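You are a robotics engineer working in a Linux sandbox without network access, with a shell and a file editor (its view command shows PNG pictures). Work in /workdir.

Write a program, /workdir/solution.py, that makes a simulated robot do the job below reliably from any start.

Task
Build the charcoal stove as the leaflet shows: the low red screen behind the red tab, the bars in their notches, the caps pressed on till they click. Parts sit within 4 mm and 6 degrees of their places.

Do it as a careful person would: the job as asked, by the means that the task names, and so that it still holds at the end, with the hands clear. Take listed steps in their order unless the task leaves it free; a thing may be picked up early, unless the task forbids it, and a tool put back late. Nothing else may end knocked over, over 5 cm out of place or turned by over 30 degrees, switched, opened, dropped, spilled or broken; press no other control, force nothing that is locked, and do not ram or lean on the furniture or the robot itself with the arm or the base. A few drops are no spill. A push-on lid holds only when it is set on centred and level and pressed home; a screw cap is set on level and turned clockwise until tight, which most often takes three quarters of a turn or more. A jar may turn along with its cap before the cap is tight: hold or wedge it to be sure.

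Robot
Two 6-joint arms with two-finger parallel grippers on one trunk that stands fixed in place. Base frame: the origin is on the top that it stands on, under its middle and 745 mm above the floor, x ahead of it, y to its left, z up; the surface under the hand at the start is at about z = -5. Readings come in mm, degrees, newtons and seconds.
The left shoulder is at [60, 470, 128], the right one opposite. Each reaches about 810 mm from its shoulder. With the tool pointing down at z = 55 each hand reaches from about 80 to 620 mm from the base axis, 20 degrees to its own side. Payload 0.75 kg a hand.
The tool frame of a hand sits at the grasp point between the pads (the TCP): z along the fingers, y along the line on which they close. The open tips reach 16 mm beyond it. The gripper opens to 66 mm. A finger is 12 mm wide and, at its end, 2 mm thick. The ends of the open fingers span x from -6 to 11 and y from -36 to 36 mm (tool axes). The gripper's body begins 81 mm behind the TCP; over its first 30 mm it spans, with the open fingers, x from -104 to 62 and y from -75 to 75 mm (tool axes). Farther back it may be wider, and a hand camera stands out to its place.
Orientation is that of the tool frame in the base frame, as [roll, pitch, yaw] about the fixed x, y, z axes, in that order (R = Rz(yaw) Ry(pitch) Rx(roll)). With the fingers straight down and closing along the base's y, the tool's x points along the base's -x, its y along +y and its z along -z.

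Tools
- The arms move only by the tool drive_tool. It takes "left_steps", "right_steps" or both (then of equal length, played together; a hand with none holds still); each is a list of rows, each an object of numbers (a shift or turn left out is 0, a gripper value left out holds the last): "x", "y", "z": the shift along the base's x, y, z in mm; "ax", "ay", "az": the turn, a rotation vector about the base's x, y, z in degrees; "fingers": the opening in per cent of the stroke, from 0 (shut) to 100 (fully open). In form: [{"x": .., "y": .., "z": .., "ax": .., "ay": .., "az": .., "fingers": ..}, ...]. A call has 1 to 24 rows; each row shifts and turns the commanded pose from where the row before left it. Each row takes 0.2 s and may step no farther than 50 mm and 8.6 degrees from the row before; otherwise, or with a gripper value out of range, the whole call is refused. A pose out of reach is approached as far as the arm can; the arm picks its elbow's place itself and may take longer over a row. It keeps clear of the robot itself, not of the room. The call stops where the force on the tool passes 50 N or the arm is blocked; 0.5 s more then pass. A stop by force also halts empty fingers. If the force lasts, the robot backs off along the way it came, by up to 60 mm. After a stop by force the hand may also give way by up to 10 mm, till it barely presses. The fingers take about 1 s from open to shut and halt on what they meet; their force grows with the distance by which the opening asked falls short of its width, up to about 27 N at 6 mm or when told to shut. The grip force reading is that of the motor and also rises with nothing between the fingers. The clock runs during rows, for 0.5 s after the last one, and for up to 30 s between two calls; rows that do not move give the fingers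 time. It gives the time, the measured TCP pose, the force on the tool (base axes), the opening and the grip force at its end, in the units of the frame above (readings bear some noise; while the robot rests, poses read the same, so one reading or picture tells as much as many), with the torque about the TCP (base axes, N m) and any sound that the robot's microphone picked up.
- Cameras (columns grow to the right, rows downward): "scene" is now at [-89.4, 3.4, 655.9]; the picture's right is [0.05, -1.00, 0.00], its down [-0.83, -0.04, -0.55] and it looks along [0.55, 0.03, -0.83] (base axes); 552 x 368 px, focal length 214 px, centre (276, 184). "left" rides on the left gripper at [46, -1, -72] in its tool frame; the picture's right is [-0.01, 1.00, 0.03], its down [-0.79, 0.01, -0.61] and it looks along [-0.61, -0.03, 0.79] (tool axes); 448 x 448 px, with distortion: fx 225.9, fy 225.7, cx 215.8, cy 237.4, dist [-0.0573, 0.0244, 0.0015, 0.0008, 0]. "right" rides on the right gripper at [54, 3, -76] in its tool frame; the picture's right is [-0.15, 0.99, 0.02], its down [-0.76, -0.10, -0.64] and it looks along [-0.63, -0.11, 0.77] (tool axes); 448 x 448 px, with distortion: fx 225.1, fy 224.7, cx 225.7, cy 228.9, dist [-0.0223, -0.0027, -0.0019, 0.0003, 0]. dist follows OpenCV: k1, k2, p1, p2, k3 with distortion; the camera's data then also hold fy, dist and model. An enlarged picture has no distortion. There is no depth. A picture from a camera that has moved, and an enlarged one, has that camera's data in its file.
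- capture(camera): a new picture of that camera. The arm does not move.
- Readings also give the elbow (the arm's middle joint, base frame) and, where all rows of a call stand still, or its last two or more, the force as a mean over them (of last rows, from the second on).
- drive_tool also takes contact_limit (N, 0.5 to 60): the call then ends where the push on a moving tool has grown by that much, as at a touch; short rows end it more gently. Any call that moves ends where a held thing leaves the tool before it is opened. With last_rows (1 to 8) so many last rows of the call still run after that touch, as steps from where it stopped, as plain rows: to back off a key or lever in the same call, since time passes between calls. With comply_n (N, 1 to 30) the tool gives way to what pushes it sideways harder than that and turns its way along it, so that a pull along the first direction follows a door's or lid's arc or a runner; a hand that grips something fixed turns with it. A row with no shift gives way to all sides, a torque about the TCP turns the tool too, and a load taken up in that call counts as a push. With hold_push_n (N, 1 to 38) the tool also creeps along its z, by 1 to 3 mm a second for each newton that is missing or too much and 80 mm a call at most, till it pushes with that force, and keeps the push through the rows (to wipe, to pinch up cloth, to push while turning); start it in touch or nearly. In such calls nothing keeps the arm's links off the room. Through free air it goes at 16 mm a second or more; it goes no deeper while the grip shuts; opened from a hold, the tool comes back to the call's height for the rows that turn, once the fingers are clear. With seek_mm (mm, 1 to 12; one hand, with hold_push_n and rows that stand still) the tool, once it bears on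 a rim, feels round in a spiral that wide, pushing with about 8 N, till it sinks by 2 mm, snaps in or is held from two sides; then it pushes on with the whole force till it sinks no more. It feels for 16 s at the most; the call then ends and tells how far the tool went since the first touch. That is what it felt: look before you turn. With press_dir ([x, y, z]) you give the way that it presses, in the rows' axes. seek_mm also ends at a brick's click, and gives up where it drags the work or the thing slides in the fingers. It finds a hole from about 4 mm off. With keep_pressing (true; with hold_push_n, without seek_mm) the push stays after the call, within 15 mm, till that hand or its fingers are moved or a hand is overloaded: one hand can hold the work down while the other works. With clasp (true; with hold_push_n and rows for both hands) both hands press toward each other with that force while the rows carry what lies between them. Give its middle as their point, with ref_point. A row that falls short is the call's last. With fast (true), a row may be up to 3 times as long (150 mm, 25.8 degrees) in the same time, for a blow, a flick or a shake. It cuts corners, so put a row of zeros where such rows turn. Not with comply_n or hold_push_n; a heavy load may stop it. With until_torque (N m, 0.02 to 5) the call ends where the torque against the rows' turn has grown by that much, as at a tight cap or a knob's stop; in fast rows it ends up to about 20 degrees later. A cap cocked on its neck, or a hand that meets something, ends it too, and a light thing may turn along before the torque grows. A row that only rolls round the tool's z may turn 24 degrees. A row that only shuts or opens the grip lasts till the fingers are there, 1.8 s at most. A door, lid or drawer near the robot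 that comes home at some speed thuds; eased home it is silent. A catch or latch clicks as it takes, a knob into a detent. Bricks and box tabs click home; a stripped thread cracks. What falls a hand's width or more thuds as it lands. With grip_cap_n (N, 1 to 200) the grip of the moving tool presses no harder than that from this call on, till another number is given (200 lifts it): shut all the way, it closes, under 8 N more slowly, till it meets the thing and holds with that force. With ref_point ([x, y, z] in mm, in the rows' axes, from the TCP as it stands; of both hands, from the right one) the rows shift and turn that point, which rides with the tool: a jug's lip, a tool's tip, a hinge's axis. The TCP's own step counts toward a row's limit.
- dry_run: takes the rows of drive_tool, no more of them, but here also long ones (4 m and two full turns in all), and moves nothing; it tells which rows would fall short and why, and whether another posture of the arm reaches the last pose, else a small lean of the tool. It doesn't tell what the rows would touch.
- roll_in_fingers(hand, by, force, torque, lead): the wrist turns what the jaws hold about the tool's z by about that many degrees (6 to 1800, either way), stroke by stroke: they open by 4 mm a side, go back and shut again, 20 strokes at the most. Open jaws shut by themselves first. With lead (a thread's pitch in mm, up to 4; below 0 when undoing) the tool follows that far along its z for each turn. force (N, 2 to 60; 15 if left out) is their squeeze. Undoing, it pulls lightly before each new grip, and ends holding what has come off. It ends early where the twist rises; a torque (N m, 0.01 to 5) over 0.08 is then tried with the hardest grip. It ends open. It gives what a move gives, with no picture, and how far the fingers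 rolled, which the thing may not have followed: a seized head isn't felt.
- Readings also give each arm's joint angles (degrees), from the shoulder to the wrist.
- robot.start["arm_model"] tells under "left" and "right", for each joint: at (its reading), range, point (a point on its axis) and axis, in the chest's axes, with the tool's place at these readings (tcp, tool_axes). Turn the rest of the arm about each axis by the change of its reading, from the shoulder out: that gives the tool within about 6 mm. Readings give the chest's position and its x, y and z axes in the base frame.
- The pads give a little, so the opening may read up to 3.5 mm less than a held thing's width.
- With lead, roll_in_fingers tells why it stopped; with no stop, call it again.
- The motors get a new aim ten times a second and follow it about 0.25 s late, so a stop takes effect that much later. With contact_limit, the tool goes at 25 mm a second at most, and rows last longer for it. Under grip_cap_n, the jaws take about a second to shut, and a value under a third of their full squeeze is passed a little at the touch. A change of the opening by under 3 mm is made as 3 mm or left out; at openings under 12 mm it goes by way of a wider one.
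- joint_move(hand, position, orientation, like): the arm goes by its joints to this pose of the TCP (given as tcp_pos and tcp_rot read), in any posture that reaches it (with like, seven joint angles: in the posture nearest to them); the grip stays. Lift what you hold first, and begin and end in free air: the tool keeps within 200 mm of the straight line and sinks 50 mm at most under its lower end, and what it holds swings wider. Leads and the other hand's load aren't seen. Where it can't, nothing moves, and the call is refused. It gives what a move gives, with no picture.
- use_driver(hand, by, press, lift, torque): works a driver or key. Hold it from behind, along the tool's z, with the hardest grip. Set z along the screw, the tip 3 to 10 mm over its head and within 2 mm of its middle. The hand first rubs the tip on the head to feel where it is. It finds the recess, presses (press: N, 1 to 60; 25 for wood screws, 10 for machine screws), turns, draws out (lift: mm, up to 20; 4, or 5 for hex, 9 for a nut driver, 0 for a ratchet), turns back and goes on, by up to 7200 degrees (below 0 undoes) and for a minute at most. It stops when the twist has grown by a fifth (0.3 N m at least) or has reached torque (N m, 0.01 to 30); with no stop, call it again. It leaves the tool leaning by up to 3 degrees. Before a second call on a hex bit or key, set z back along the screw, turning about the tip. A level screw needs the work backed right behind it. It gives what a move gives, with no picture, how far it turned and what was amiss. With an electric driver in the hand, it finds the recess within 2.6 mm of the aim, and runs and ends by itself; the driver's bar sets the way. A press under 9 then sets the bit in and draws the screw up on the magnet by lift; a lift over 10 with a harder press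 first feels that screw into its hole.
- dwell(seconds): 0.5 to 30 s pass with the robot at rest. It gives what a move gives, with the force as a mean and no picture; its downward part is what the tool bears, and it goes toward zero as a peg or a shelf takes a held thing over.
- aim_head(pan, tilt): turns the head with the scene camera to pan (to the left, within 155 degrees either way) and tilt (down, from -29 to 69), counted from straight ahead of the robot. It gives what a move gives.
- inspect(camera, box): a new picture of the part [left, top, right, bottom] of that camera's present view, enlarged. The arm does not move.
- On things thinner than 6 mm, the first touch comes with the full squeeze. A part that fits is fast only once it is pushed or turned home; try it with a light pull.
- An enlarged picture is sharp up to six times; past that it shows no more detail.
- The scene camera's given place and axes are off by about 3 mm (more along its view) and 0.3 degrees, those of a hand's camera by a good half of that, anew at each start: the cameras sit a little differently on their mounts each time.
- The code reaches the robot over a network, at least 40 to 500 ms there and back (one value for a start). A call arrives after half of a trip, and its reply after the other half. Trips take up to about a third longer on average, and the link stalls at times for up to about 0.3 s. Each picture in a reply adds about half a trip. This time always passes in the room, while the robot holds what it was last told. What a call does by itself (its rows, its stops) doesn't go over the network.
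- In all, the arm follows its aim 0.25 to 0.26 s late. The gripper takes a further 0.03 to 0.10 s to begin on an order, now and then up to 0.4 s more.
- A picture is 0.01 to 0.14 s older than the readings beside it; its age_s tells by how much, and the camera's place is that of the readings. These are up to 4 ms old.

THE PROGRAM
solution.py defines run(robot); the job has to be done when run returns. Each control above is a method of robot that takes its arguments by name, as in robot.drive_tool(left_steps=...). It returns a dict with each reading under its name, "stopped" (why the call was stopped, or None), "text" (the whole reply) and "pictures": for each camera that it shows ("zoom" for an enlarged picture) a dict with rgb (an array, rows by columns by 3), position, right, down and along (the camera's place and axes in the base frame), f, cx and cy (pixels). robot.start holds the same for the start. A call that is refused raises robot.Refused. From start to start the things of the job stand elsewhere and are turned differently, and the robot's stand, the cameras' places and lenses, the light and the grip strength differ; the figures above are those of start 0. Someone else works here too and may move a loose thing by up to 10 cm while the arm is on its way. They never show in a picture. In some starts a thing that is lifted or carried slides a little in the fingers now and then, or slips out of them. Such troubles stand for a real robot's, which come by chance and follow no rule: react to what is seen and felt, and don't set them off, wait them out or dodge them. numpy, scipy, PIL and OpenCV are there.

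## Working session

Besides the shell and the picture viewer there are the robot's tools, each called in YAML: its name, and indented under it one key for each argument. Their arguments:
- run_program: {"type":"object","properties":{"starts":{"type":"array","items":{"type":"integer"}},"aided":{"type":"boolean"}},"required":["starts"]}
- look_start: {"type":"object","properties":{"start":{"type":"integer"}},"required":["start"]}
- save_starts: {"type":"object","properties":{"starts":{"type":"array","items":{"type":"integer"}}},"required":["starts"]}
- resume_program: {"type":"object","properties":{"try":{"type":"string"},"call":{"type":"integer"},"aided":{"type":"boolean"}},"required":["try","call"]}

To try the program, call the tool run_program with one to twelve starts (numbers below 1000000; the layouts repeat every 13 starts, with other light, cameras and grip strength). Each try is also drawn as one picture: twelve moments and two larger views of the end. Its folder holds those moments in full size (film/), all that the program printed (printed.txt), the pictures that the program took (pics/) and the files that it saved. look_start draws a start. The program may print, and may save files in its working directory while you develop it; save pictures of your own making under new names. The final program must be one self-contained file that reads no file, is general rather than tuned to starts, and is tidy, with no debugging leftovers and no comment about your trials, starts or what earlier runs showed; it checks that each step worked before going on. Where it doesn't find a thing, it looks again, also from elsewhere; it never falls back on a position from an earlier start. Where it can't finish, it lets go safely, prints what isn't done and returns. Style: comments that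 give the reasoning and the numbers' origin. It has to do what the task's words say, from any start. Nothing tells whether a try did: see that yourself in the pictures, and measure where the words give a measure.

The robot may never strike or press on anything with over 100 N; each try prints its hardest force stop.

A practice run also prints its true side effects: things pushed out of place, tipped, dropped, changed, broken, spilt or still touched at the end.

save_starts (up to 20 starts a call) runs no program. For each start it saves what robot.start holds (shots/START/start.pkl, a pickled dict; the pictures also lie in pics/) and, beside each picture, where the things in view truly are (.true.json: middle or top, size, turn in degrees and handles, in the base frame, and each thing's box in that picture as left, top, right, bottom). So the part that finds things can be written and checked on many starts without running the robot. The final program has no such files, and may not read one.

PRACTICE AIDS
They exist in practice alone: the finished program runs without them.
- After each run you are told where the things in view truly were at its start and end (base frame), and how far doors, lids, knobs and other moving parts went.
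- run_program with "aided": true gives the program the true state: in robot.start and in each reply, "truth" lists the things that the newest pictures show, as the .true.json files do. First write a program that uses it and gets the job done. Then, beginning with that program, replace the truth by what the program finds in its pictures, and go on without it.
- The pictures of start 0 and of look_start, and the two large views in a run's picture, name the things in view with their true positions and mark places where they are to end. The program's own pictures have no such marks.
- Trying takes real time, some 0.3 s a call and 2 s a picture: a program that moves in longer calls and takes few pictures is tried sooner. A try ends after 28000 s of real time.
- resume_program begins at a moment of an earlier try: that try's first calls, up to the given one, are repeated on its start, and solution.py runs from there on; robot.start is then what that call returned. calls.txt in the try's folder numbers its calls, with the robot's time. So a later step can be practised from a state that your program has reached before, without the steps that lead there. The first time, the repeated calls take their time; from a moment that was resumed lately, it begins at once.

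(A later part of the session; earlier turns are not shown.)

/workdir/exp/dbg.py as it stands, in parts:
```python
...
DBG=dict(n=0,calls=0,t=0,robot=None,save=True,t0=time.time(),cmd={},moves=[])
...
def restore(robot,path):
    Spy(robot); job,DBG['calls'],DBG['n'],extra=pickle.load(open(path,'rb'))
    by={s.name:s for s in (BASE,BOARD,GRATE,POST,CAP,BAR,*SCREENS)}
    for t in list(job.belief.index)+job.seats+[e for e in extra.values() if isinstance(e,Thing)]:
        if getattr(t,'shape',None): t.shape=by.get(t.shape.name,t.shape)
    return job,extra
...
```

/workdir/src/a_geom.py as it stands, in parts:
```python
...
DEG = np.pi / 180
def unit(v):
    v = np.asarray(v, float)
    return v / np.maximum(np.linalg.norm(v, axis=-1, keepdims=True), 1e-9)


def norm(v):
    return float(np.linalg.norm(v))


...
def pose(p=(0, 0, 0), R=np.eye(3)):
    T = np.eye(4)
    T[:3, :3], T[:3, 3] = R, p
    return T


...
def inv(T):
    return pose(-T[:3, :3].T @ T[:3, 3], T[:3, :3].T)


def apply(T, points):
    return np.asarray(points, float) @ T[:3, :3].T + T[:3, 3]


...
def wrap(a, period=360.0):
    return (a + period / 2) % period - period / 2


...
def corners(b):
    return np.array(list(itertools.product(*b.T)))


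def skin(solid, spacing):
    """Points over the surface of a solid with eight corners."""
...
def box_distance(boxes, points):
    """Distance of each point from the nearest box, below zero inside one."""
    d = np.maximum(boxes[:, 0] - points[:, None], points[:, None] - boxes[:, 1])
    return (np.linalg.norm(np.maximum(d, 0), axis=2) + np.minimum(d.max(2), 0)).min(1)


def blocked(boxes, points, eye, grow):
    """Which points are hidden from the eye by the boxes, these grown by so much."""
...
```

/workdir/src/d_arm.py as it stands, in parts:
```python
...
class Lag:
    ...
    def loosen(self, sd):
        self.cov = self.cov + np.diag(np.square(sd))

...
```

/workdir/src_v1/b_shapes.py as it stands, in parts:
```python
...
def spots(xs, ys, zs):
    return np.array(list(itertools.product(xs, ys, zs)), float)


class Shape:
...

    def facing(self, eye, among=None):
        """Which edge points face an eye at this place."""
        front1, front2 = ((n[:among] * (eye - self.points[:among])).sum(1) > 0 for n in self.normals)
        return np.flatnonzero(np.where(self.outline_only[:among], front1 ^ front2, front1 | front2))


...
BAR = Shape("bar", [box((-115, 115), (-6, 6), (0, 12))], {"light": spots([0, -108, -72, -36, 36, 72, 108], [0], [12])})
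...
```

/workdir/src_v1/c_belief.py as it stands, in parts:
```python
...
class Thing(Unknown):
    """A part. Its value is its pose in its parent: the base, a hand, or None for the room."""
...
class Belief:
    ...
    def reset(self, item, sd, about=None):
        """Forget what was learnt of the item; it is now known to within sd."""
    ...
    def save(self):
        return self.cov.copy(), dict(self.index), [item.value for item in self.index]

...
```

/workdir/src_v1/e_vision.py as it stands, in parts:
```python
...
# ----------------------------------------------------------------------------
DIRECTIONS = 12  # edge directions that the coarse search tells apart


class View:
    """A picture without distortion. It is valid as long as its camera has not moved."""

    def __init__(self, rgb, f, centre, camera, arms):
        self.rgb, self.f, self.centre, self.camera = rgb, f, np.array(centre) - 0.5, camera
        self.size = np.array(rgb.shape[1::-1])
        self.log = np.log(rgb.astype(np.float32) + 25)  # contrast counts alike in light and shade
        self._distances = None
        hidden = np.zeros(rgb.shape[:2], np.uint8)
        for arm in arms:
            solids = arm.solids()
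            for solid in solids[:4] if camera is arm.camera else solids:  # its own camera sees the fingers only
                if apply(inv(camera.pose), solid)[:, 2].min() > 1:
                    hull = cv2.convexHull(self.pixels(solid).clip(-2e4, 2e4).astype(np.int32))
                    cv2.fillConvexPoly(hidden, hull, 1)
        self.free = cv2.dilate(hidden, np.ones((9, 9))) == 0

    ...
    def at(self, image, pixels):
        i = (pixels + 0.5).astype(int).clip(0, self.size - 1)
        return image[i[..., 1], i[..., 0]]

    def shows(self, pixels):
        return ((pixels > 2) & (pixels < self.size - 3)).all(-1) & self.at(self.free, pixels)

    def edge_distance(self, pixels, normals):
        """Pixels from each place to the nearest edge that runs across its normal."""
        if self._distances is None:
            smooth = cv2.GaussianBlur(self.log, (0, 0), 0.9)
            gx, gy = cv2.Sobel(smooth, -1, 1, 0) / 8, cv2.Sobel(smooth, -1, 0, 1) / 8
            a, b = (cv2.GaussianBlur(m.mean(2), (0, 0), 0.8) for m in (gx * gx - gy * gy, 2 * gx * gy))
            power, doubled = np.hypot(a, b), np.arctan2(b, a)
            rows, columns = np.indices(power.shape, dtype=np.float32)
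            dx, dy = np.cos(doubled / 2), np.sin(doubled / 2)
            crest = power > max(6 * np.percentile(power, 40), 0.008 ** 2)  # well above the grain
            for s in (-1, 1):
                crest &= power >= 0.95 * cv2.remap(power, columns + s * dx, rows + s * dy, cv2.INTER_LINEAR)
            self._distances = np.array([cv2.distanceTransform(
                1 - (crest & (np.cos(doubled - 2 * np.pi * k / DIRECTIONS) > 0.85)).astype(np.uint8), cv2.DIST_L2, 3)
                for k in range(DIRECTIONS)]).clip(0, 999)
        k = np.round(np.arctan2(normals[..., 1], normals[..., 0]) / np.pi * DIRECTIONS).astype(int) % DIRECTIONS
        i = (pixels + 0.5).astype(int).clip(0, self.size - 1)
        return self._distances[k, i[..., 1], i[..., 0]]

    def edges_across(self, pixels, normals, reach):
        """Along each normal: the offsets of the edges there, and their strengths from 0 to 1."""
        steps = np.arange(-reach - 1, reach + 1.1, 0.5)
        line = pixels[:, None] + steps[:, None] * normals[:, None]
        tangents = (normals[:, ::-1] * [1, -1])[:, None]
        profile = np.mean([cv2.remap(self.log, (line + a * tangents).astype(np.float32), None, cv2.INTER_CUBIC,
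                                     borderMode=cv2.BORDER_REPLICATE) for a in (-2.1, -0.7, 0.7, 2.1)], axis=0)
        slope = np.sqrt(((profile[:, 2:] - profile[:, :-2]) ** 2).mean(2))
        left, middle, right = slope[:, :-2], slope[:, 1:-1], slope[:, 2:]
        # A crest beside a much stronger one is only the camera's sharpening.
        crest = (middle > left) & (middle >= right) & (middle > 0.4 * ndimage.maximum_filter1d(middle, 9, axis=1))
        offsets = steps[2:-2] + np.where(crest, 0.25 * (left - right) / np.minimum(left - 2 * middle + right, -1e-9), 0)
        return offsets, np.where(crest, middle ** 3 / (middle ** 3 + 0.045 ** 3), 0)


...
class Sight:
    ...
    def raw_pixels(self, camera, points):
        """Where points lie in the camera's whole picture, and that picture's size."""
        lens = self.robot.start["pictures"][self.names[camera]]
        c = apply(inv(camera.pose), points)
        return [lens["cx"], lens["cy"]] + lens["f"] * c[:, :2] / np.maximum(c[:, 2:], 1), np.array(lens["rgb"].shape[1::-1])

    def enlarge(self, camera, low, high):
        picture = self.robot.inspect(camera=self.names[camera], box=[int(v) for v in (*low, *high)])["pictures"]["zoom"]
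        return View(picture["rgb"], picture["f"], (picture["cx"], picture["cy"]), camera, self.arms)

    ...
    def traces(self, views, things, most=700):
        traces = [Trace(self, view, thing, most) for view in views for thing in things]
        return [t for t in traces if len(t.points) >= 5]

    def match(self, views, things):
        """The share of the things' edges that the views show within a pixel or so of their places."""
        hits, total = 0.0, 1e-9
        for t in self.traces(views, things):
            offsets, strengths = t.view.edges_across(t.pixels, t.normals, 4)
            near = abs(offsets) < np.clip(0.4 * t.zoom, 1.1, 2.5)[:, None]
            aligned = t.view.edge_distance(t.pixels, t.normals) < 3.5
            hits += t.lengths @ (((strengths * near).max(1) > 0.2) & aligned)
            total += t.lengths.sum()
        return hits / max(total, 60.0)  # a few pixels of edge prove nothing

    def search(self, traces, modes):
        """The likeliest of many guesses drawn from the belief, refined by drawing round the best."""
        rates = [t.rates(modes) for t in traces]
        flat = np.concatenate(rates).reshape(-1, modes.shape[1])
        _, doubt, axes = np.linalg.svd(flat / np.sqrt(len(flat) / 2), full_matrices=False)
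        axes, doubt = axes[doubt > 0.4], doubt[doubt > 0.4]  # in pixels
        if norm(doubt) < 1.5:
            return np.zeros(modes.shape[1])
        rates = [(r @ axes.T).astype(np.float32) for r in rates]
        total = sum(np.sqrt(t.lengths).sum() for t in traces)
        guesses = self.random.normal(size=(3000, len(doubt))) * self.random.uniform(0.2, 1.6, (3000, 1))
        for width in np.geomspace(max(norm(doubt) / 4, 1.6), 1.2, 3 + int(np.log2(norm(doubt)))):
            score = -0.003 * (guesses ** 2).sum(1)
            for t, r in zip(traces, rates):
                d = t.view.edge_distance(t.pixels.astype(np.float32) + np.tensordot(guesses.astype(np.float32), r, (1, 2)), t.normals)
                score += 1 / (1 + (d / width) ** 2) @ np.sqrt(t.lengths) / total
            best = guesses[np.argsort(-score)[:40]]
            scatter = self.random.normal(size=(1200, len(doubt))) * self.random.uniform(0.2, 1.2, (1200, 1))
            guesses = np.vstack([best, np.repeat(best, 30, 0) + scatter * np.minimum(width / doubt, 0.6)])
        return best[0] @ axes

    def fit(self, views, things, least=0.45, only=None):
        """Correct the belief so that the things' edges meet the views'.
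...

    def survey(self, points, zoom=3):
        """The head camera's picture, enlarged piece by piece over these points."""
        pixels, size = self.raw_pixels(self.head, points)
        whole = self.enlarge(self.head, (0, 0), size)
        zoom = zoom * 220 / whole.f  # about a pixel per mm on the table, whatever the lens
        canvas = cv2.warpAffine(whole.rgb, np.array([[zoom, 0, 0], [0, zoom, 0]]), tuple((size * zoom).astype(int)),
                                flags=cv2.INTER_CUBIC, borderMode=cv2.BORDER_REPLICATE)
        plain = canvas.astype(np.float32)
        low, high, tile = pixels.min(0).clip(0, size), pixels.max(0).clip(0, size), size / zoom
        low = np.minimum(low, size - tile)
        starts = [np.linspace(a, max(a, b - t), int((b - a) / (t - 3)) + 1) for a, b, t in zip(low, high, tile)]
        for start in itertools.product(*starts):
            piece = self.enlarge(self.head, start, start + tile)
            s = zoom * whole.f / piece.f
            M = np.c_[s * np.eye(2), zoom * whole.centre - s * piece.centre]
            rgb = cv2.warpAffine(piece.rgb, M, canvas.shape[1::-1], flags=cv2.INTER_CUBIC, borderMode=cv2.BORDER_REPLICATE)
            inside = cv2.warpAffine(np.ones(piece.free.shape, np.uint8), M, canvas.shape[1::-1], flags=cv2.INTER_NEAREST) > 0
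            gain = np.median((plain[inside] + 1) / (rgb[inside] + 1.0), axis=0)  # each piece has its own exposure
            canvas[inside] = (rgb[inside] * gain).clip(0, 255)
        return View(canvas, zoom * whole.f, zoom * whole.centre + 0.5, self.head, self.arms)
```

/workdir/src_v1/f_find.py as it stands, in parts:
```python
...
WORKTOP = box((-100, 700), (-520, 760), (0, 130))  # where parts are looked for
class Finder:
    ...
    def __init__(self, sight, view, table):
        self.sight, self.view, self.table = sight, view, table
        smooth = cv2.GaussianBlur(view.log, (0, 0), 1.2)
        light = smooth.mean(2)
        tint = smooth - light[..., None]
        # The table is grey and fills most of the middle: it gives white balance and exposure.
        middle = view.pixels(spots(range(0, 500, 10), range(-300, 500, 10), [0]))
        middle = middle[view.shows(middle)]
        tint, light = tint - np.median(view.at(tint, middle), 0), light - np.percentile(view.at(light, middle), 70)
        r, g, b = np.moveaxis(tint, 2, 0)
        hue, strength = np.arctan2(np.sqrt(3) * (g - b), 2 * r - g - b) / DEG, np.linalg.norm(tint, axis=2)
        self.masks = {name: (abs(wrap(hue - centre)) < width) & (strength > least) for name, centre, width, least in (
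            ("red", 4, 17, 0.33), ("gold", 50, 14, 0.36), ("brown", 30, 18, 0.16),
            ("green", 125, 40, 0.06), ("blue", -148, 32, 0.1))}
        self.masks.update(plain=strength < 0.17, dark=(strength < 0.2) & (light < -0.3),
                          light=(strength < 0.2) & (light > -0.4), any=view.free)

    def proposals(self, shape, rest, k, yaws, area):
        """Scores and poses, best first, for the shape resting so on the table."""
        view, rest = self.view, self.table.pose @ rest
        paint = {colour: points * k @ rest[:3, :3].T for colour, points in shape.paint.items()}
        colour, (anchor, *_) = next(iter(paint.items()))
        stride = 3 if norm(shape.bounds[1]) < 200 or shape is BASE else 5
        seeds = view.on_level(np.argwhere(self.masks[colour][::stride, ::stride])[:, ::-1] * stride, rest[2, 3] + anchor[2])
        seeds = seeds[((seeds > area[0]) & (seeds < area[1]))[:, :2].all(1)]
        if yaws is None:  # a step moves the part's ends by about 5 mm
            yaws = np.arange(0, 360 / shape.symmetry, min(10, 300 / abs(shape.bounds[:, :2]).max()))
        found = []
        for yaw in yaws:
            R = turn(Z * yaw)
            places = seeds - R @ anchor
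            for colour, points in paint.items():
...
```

```bash
cd /workdir && cat > ed.py <<'E'
def sub(f,a,b,n=1):
    s=open(f).read(); assert s.count(a)>=1,(f,a); open(f,'w').write(s.replace(a,b,n))
def span(f,a,b,new):
    s=open(f).read(); i=s.index(a); j=s.index(b,i) if b else len(s); open(f,'w').write(s[:i]+new+s[j:])
E
python3 - <<'E'
from ed import *
f='src/e_vision.py'
sub(f,'        self._distances = None\n','')
span(f,'    def edge_distance(','    def edges_across(','''    @functools.cached_property
    def edges(self):
        """For each direction, a mask of the edges that run across it."""
        smooth = cv2.GaussianBlur(self.log, (0, 0), 0.9)
        gx, gy = cv2.Sobel(smooth, -1, 1, 0) / 8, cv2.Sobel(smooth, -1, 0, 1) / 8
        a, b = (cv2.GaussianBlur(m.mean(2), (0, 0), 0.8) for m in (gx * gx - gy * gy, 2 * gx * gy))
        power, doubled = np.hypot(a, b), np.arctan2(b, a)
        rows, columns = np.indices(power.shape, dtype=np.float32)
        dx, dy = np.cos(doubled / 2), np.sin(doubled / 2)
        crest = power > max(6 * np.percentile(power, 40), 0.008 ** 2)  # well above the grain
        for s in (-1, 1):
            crest &= power >= 0.95 * cv2.remap(power, columns + s * dx, rows + s * dy, cv2.INTER_LINEAR)
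        return np.array([crest & (np.cos(doubled - 2 * np.pi * k / DIRECTIONS) > 0.85) for k in range(DIRECTIONS)])

    @functools.cached_property
    def distances(self):
        return distances_from(self.edges)

    def edge_distance(self, pixels, normals, distances=None):
        """Pixels from each place to the nearest edge that runs across its normal."""
        i = (pixels + 0.5).astype(int).clip(0, self.size - 1)
        return (self.distances if distances is None else distances)[direction_of(normals), i[..., 1], i[..., 0]]

    @functools.cached_property
    def masks(self):
        """For each of the kit's colours, where it shows."""
        smooth = cv2.GaussianBlur(self.log, (0, 0), 1.2)
        light = smooth.mean(2)
        tint = smooth - light[..., None]
        # The table is grey and fills most of the middle: it gives white balance and exposure.
        middle = self.pixels(spots(range(0, 500, 10), range(-300, 500, 10), [0]))
        middle = middle[self.shows(middle)]
        tint, light = tint - np.median(self.at(tint, middle), 0), light - np.percentile(self.at(light, middle), 70)
        r, g, b = np.moveaxis(tint, 2, 0)
        hue, strength = np.arctan2(np.sqrt(3) * (g - b), 2 * r - g - b) / DEG, np.linalg.norm(tint, axis=2)
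        masks = {name: (abs(wrap(hue - centre)) < width) & (strength > least) for name, (centre, width, least) in HUES.items()}
        return dict(masks, plain=strength < 0.17, dark=(strength < 0.2) & (light < -0.3),
                    light=(strength < 0.2) & (light > -0.4), any=self.free)

''')
sub(f,'''tells apart

''','''tells apart
# The kit's colours: hue, its tolerance, and the least strength.
HUES = {"red": (4, 17, 0.33), "gold": (50, 14, 0.36), "brown": (30, 18, 0.16), "green": (125, 40, 0.06), "blue": (-148, 32, 0.1)}


def direction_of(normals):
    return np.round(np.arctan2(normals[..., 1], normals[..., 0]) / np.pi * DIRECTIONS).astype(int) % DIRECTIONS


def distances_from(masks):
    return np.array([cv2.distanceTransform((~mask).astype(np.uint8), cv2.DIST_L2, 3) for mask in masks]).clip(0, 999)

''')
span(f,'    def match(','    def search(','''    def tally(self, views, things):
        """Lengths in pixels: of the things' edges that the views show in their places, and of all that they should."""
        hits = total = 0.0
        for t in self.traces(views, things):
            offsets, strengths = t.view.edges_across(t.pixels, t.normals, 4)
            near = abs(offsets) < np.clip(0.4 * t.zoom, 1.1, 2.5)[:, None]
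            aligned = t.view.edge_distance(t.pixels, t.normals) < 3.5
            hits += t.lengths @ (((strengths * near).max(1) > 0.2) & aligned)
            total += t.lengths.sum()
        return hits, total

    def match(self, views, things):
        hits, total = self.tally(views, things)
        return hits / max(total, 60.0)  # a few pixels of edge prove nothing

''')
span(f,'    def survey(','        canvas = cv2.warpAffine','''    def survey(self, camera, points):
        """The camera's picture, enlarged piece by piece over these points to about a pixel per mm of table."""
        pixels, size = self.raw_pixels(camera, points)
        whole = self.enlarge(camera, (0, 0), size)
        zoom = camera.pose[2, 3] / whole.f
''')
sub(f,'piece = self.enlarge(self.head, start','piece = self.enlarge(camera, start')
sub(f,'zoom * whole.centre + 0.5, self.head, self.arms)','zoom * whole.centre + 0.5, camera, self.arms)')

f='src/b_shapes.py'
sub(f,'''    def facing(self''','''    @functools.cached_property
    def surface(self):
        return np.random.default_rng(0).permutation(np.vstack([skin(corners(b), 2.5) for b in self.boxes]))

    @functools.cached_property
    def exposed(self):
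        """The edge points that the shape itself seldom hides."""
        votes = np.zeros(len(self.points))
        for eye in 600 * unit(np.random.default_rng(0).normal(size=(40, 3))):
            i = self.facing(eye)
            votes[i] += np.where(blocked(self.boxes, self.points[i], eye, -0.05), -3, 1)
        return np.flatnonzero(votes > 0)

    def facing(self''')

f='src/f_find.py'
span(f,'        smooth = cv2.GaussianBlur(view.log','    def proposals(','\n')
s=open(f).read().replace('self.masks[','view.masks['); open(f,'w').write(s)
open(f,'a').write('''class Hunt:
    """Searches several views at once for a part that may lie anyhow, on anything.

    Random poses are rated by the edges and colour that no known thing
    accounts for, and the best of each neighbourhood are bred further.
    """

    CELL = 5  # pixels or mm to a cell of the maps of depth and height

    def __init__(self, sight, views, table, shape):
        self.sight, self.views, self.table, self.shape = sight, views, table, shape
        surfaces = [apply(t.pose, t.shape.surface * sight.k) for t in sight.things]
        points = np.vstack(surfaces)
        owner = np.repeat([t.shape for t in sight.things], [len(s) for s in surfaces])
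        self.heights = np.full((WORKTOP[1, :2] - WORKTOP[0, :2]).astype(int) // self.CELL, table.pose[2, 3])
        np.maximum.at(self.heights, self.cells(points[owner != BAR]), points[owner != BAR, 2])  # parts fall between bars
        self.colour = next(iter(shape.paint))
        self.maps = [self.maps_of(view, points, owner == shape) for view in views]

    def cells(self, points):
        i = ((points - WORKTOP[0])[..., :2] // self.CELL).astype(int).clip(0, np.array(self.heights.shape) - 1)
        return i[..., 0], i[..., 1]

    def maps_of(self, view, points, alike):
        """The depth of the known things, the distances from other edges, and the worth of each pixel's colour."""
        columns, rows = (view.pixels(points).clip(0, view.size - 1) // self.CELL).astype(int).T
        depth = np.full(view.size[::-1] // self.CELL + 1, np.inf)
        np.minimum.at(depth, (rows, columns), apply(inv(view.camera.pose), points)[:, 2])
        known = np.zeros_like(view.edges)
        for t in self.sight.traces([view], self.sight.things, 9999):
            known[(direction_of(t.normals), *(t.pixels + 0.5).astype(int).T[::-1])] = True
        worth = cv2.blur(view.masks[self.colour] - 0.5, (3, 3)) * (self.colour in HUES)
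        for row, column in set(zip(rows[alike] * self.CELL, columns[alike] * self.CELL)):
            worth[row:row + self.CELL, column:column + self.CELL] = 0
        return depth, distances_from(view.edges & (distances_from(known) > 2.2)), worth

    def rate(self, centres, R, count, width):
        """Scores of many poses, from so many edge points that may lie off by about this width in pixels."""
        shape, k, i = self.shape, self.sight.k, self.shape.exposed[:count]
        local = ((np.vstack([shape.points[i], shape.surface[:count // 3]]) - shape.bounds.mean(0)) * k).astype(np.float32)
        n, scores = len(i), np.zeros(len(R))
        for view, (depth, distances, worth) in zip(self.views, self.maps):
            to_camera = inv(view.camera.pose)
            axes = (to_camera[:3, :3] @ R).transpose(0, 2, 1).astype(np.float32)
            origins = apply(to_camera, centres).astype(np.float32)
            points = local @ axes + origins[:, None]
            rays = points[..., :2] / np.maximum(points[..., 2:], 1)
            pixels = view.centre.astype(np.float32) + np.float32(view.f) * rays
            shown = view.shows(pixels)
            shown &= points[..., 2] < view.at(depth, pixels.clip(0, view.size - 1) // self.CELL) + 12
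            eyes = -np.einsum("nij,nj->ni", axes, origins)
            a, b = (eyes @ normals[i].T > (normals[i] * local[:n]).sum(1) for normals in shape.normals)
            tangents = shape.tangents[i].astype(np.float32) @ axes
            steps = tangents[..., :2] - rays[:, :n] * tangents[..., 2:]
            near = 1 / (1 + (view.edge_distance(pixels[:, :n], steps[..., ::-1] * [1, -1], distances) / width) ** 2)
            weights = np.where(shape.outline_only[i], a ^ b, a | b) * shown[:, :n] * np.hypot(*steps.T).T
            scores += (weights * (near - 0.3)).mean(1) + (shown[:, n:] * view.at(worth, pixels[:, n:])).mean(1)
        return scores

    def scatter(self, area, count):
        """Random poses over the area: level or leaning, and mostly resting on what is there."""
        shape, random = self.shape, self.sight.random
        heading = np.where(random.random(count) < 0.7, 90 * random.integers(0, 4, count), random.uniform(0, 360, count)) * DEG
        lean = 90 * np.maximum(random.uniform(-0.5, 1, count), 0) ** 2
        R = (Rotation.from_rotvec(Z * random.uniform(0, 360, (count, 1)), degrees=True)
             * Rotation.from_rotvec(np.c_[lean * np.cos(heading), lean * np.sin(heading), 0 * lean], degrees=True)).as_matrix()
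        R = R @ np.array(shape.rests)[random.integers(0, len(shape.rests), count)]
        centres = random.uniform(*area.clip(*WORKTOP), (count, 3)) * [1, 1, 0]
        hull = (np.vstack([corners(shape.bounds), shape.surface[:16]]) - shape.bounds.mean(0)) * self.sight.k
        points = hull @ R.transpose(0, 2, 1) + centres[:, None]
        lowest = self.table.pose[2, 3] - points[..., 2].min(1)
        resting = (self.heights[self.cells(points)] - points[..., 2]).max(1)
        centres[:, 2] = np.where(random.random(count) < 0.6, resting, random.uniform(lowest, resting + 25))
        return centres, R

    def poses(self, area):
        """Likely poses, best first."""
        random, shape = self.sight.random, self.shape
        batches = [self.scatter(area, 10000) for _ in range(30)]
        scores = np.concatenate([self.rate(*batch, 30, 6) for batch in batches])
        centres, R = map(np.concatenate, zip(*batches))
        size = (shape.bounds[1] - shape.bounds[0]) * self.sight.k
        radii = np.hypot(np.roll(size, 1), np.roll(size, 2)) / 2  # about each axis
        for width, keep in zip(np.geomspace(7, 1.5, 14), np.geomspace(500, 12, 14).astype(int)):
            order = np.argsort(-scores)
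            kinds = np.c_[centres // 25, np.round(R[:, :, 2])][order]
            best = order[np.sort(np.unique(kinds @ random.random(6), return_index=True)[1])[:keep]]
            brood = 12000 // len(best)
            noise = random.normal(size=(len(best), brood, 6)) * width * (random.random((len(best), brood, 6)) < 0.5)
            noise *= np.linspace(0, 1.5, brood)[:, None]  # the first of a brood is its parent
            noise, R, centres = noise.reshape(-1, 6), np.repeat(R[best], brood, 0), np.repeat(centres[best], brood, 0)
            centres = centres + np.einsum("nij,nj->ni", R, noise[:, :3] * (1 + size / 150))
            R = R @ Rotation.from_rotvec(noise[:, 3:] / radii).as_matrix()
            scores = self.rate(centres, R, int(40 + 250 / width), width)
            fittest = scores.reshape(-1, brood).argmax(1) + brood * np.arange(len(best))
            centres, R, scores = centres[fittest], R[fittest], scores[fittest]
        self.scores = np.sort(scores)[::-1]  #DBG
        return [pose(centres[i], R[i]) @ pose(-shape.bounds.mean(0) * self.sight.k) for i in np.argsort(-scores)]

    def possible(self, T):
        """Whether the part can be there without passing through the table or a known thing."""
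        k = self.sight.k
        points = apply(T, self.shape.surface[:400] * k)
        inside = sum(box_distance(t.shape.boxes * k, apply(inv(t.pose), points)) < -0.5 for t in self.sight.things)
        return ((inside > 0) | (points[:, 2] < self.table.pose[2, 3] - 4)).mean() < 0.2

    def find(self, area):
        sight, belief = self.sight, self.sight.belief
        best, before = (0, None, None), belief.save()
        for T in filter(self.possible, self.poses(area)):
            part = belief.reset(Thing(self.shape, inv(self.table.pose) @ T, self.table), 0)
            belief.loosen(part, [2.5, 2.5, 2.5, 3, 3, 3], about=pose(self.shape.bounds.mean(0)))
            if sight.fit(self.views, [part], 0.55, only=[part]):
                hits, total = sight.tally(self.views, [part])
                best = max(best, (2 * hits - total, part, belief.save()), key=lambda option: option[0])
            belief.restore(before)
        if best[1]:
            belief.restore(best[2])
            sight.things.append(best[1])
        return best[1]


''')
E
```

```text
(no output)
```

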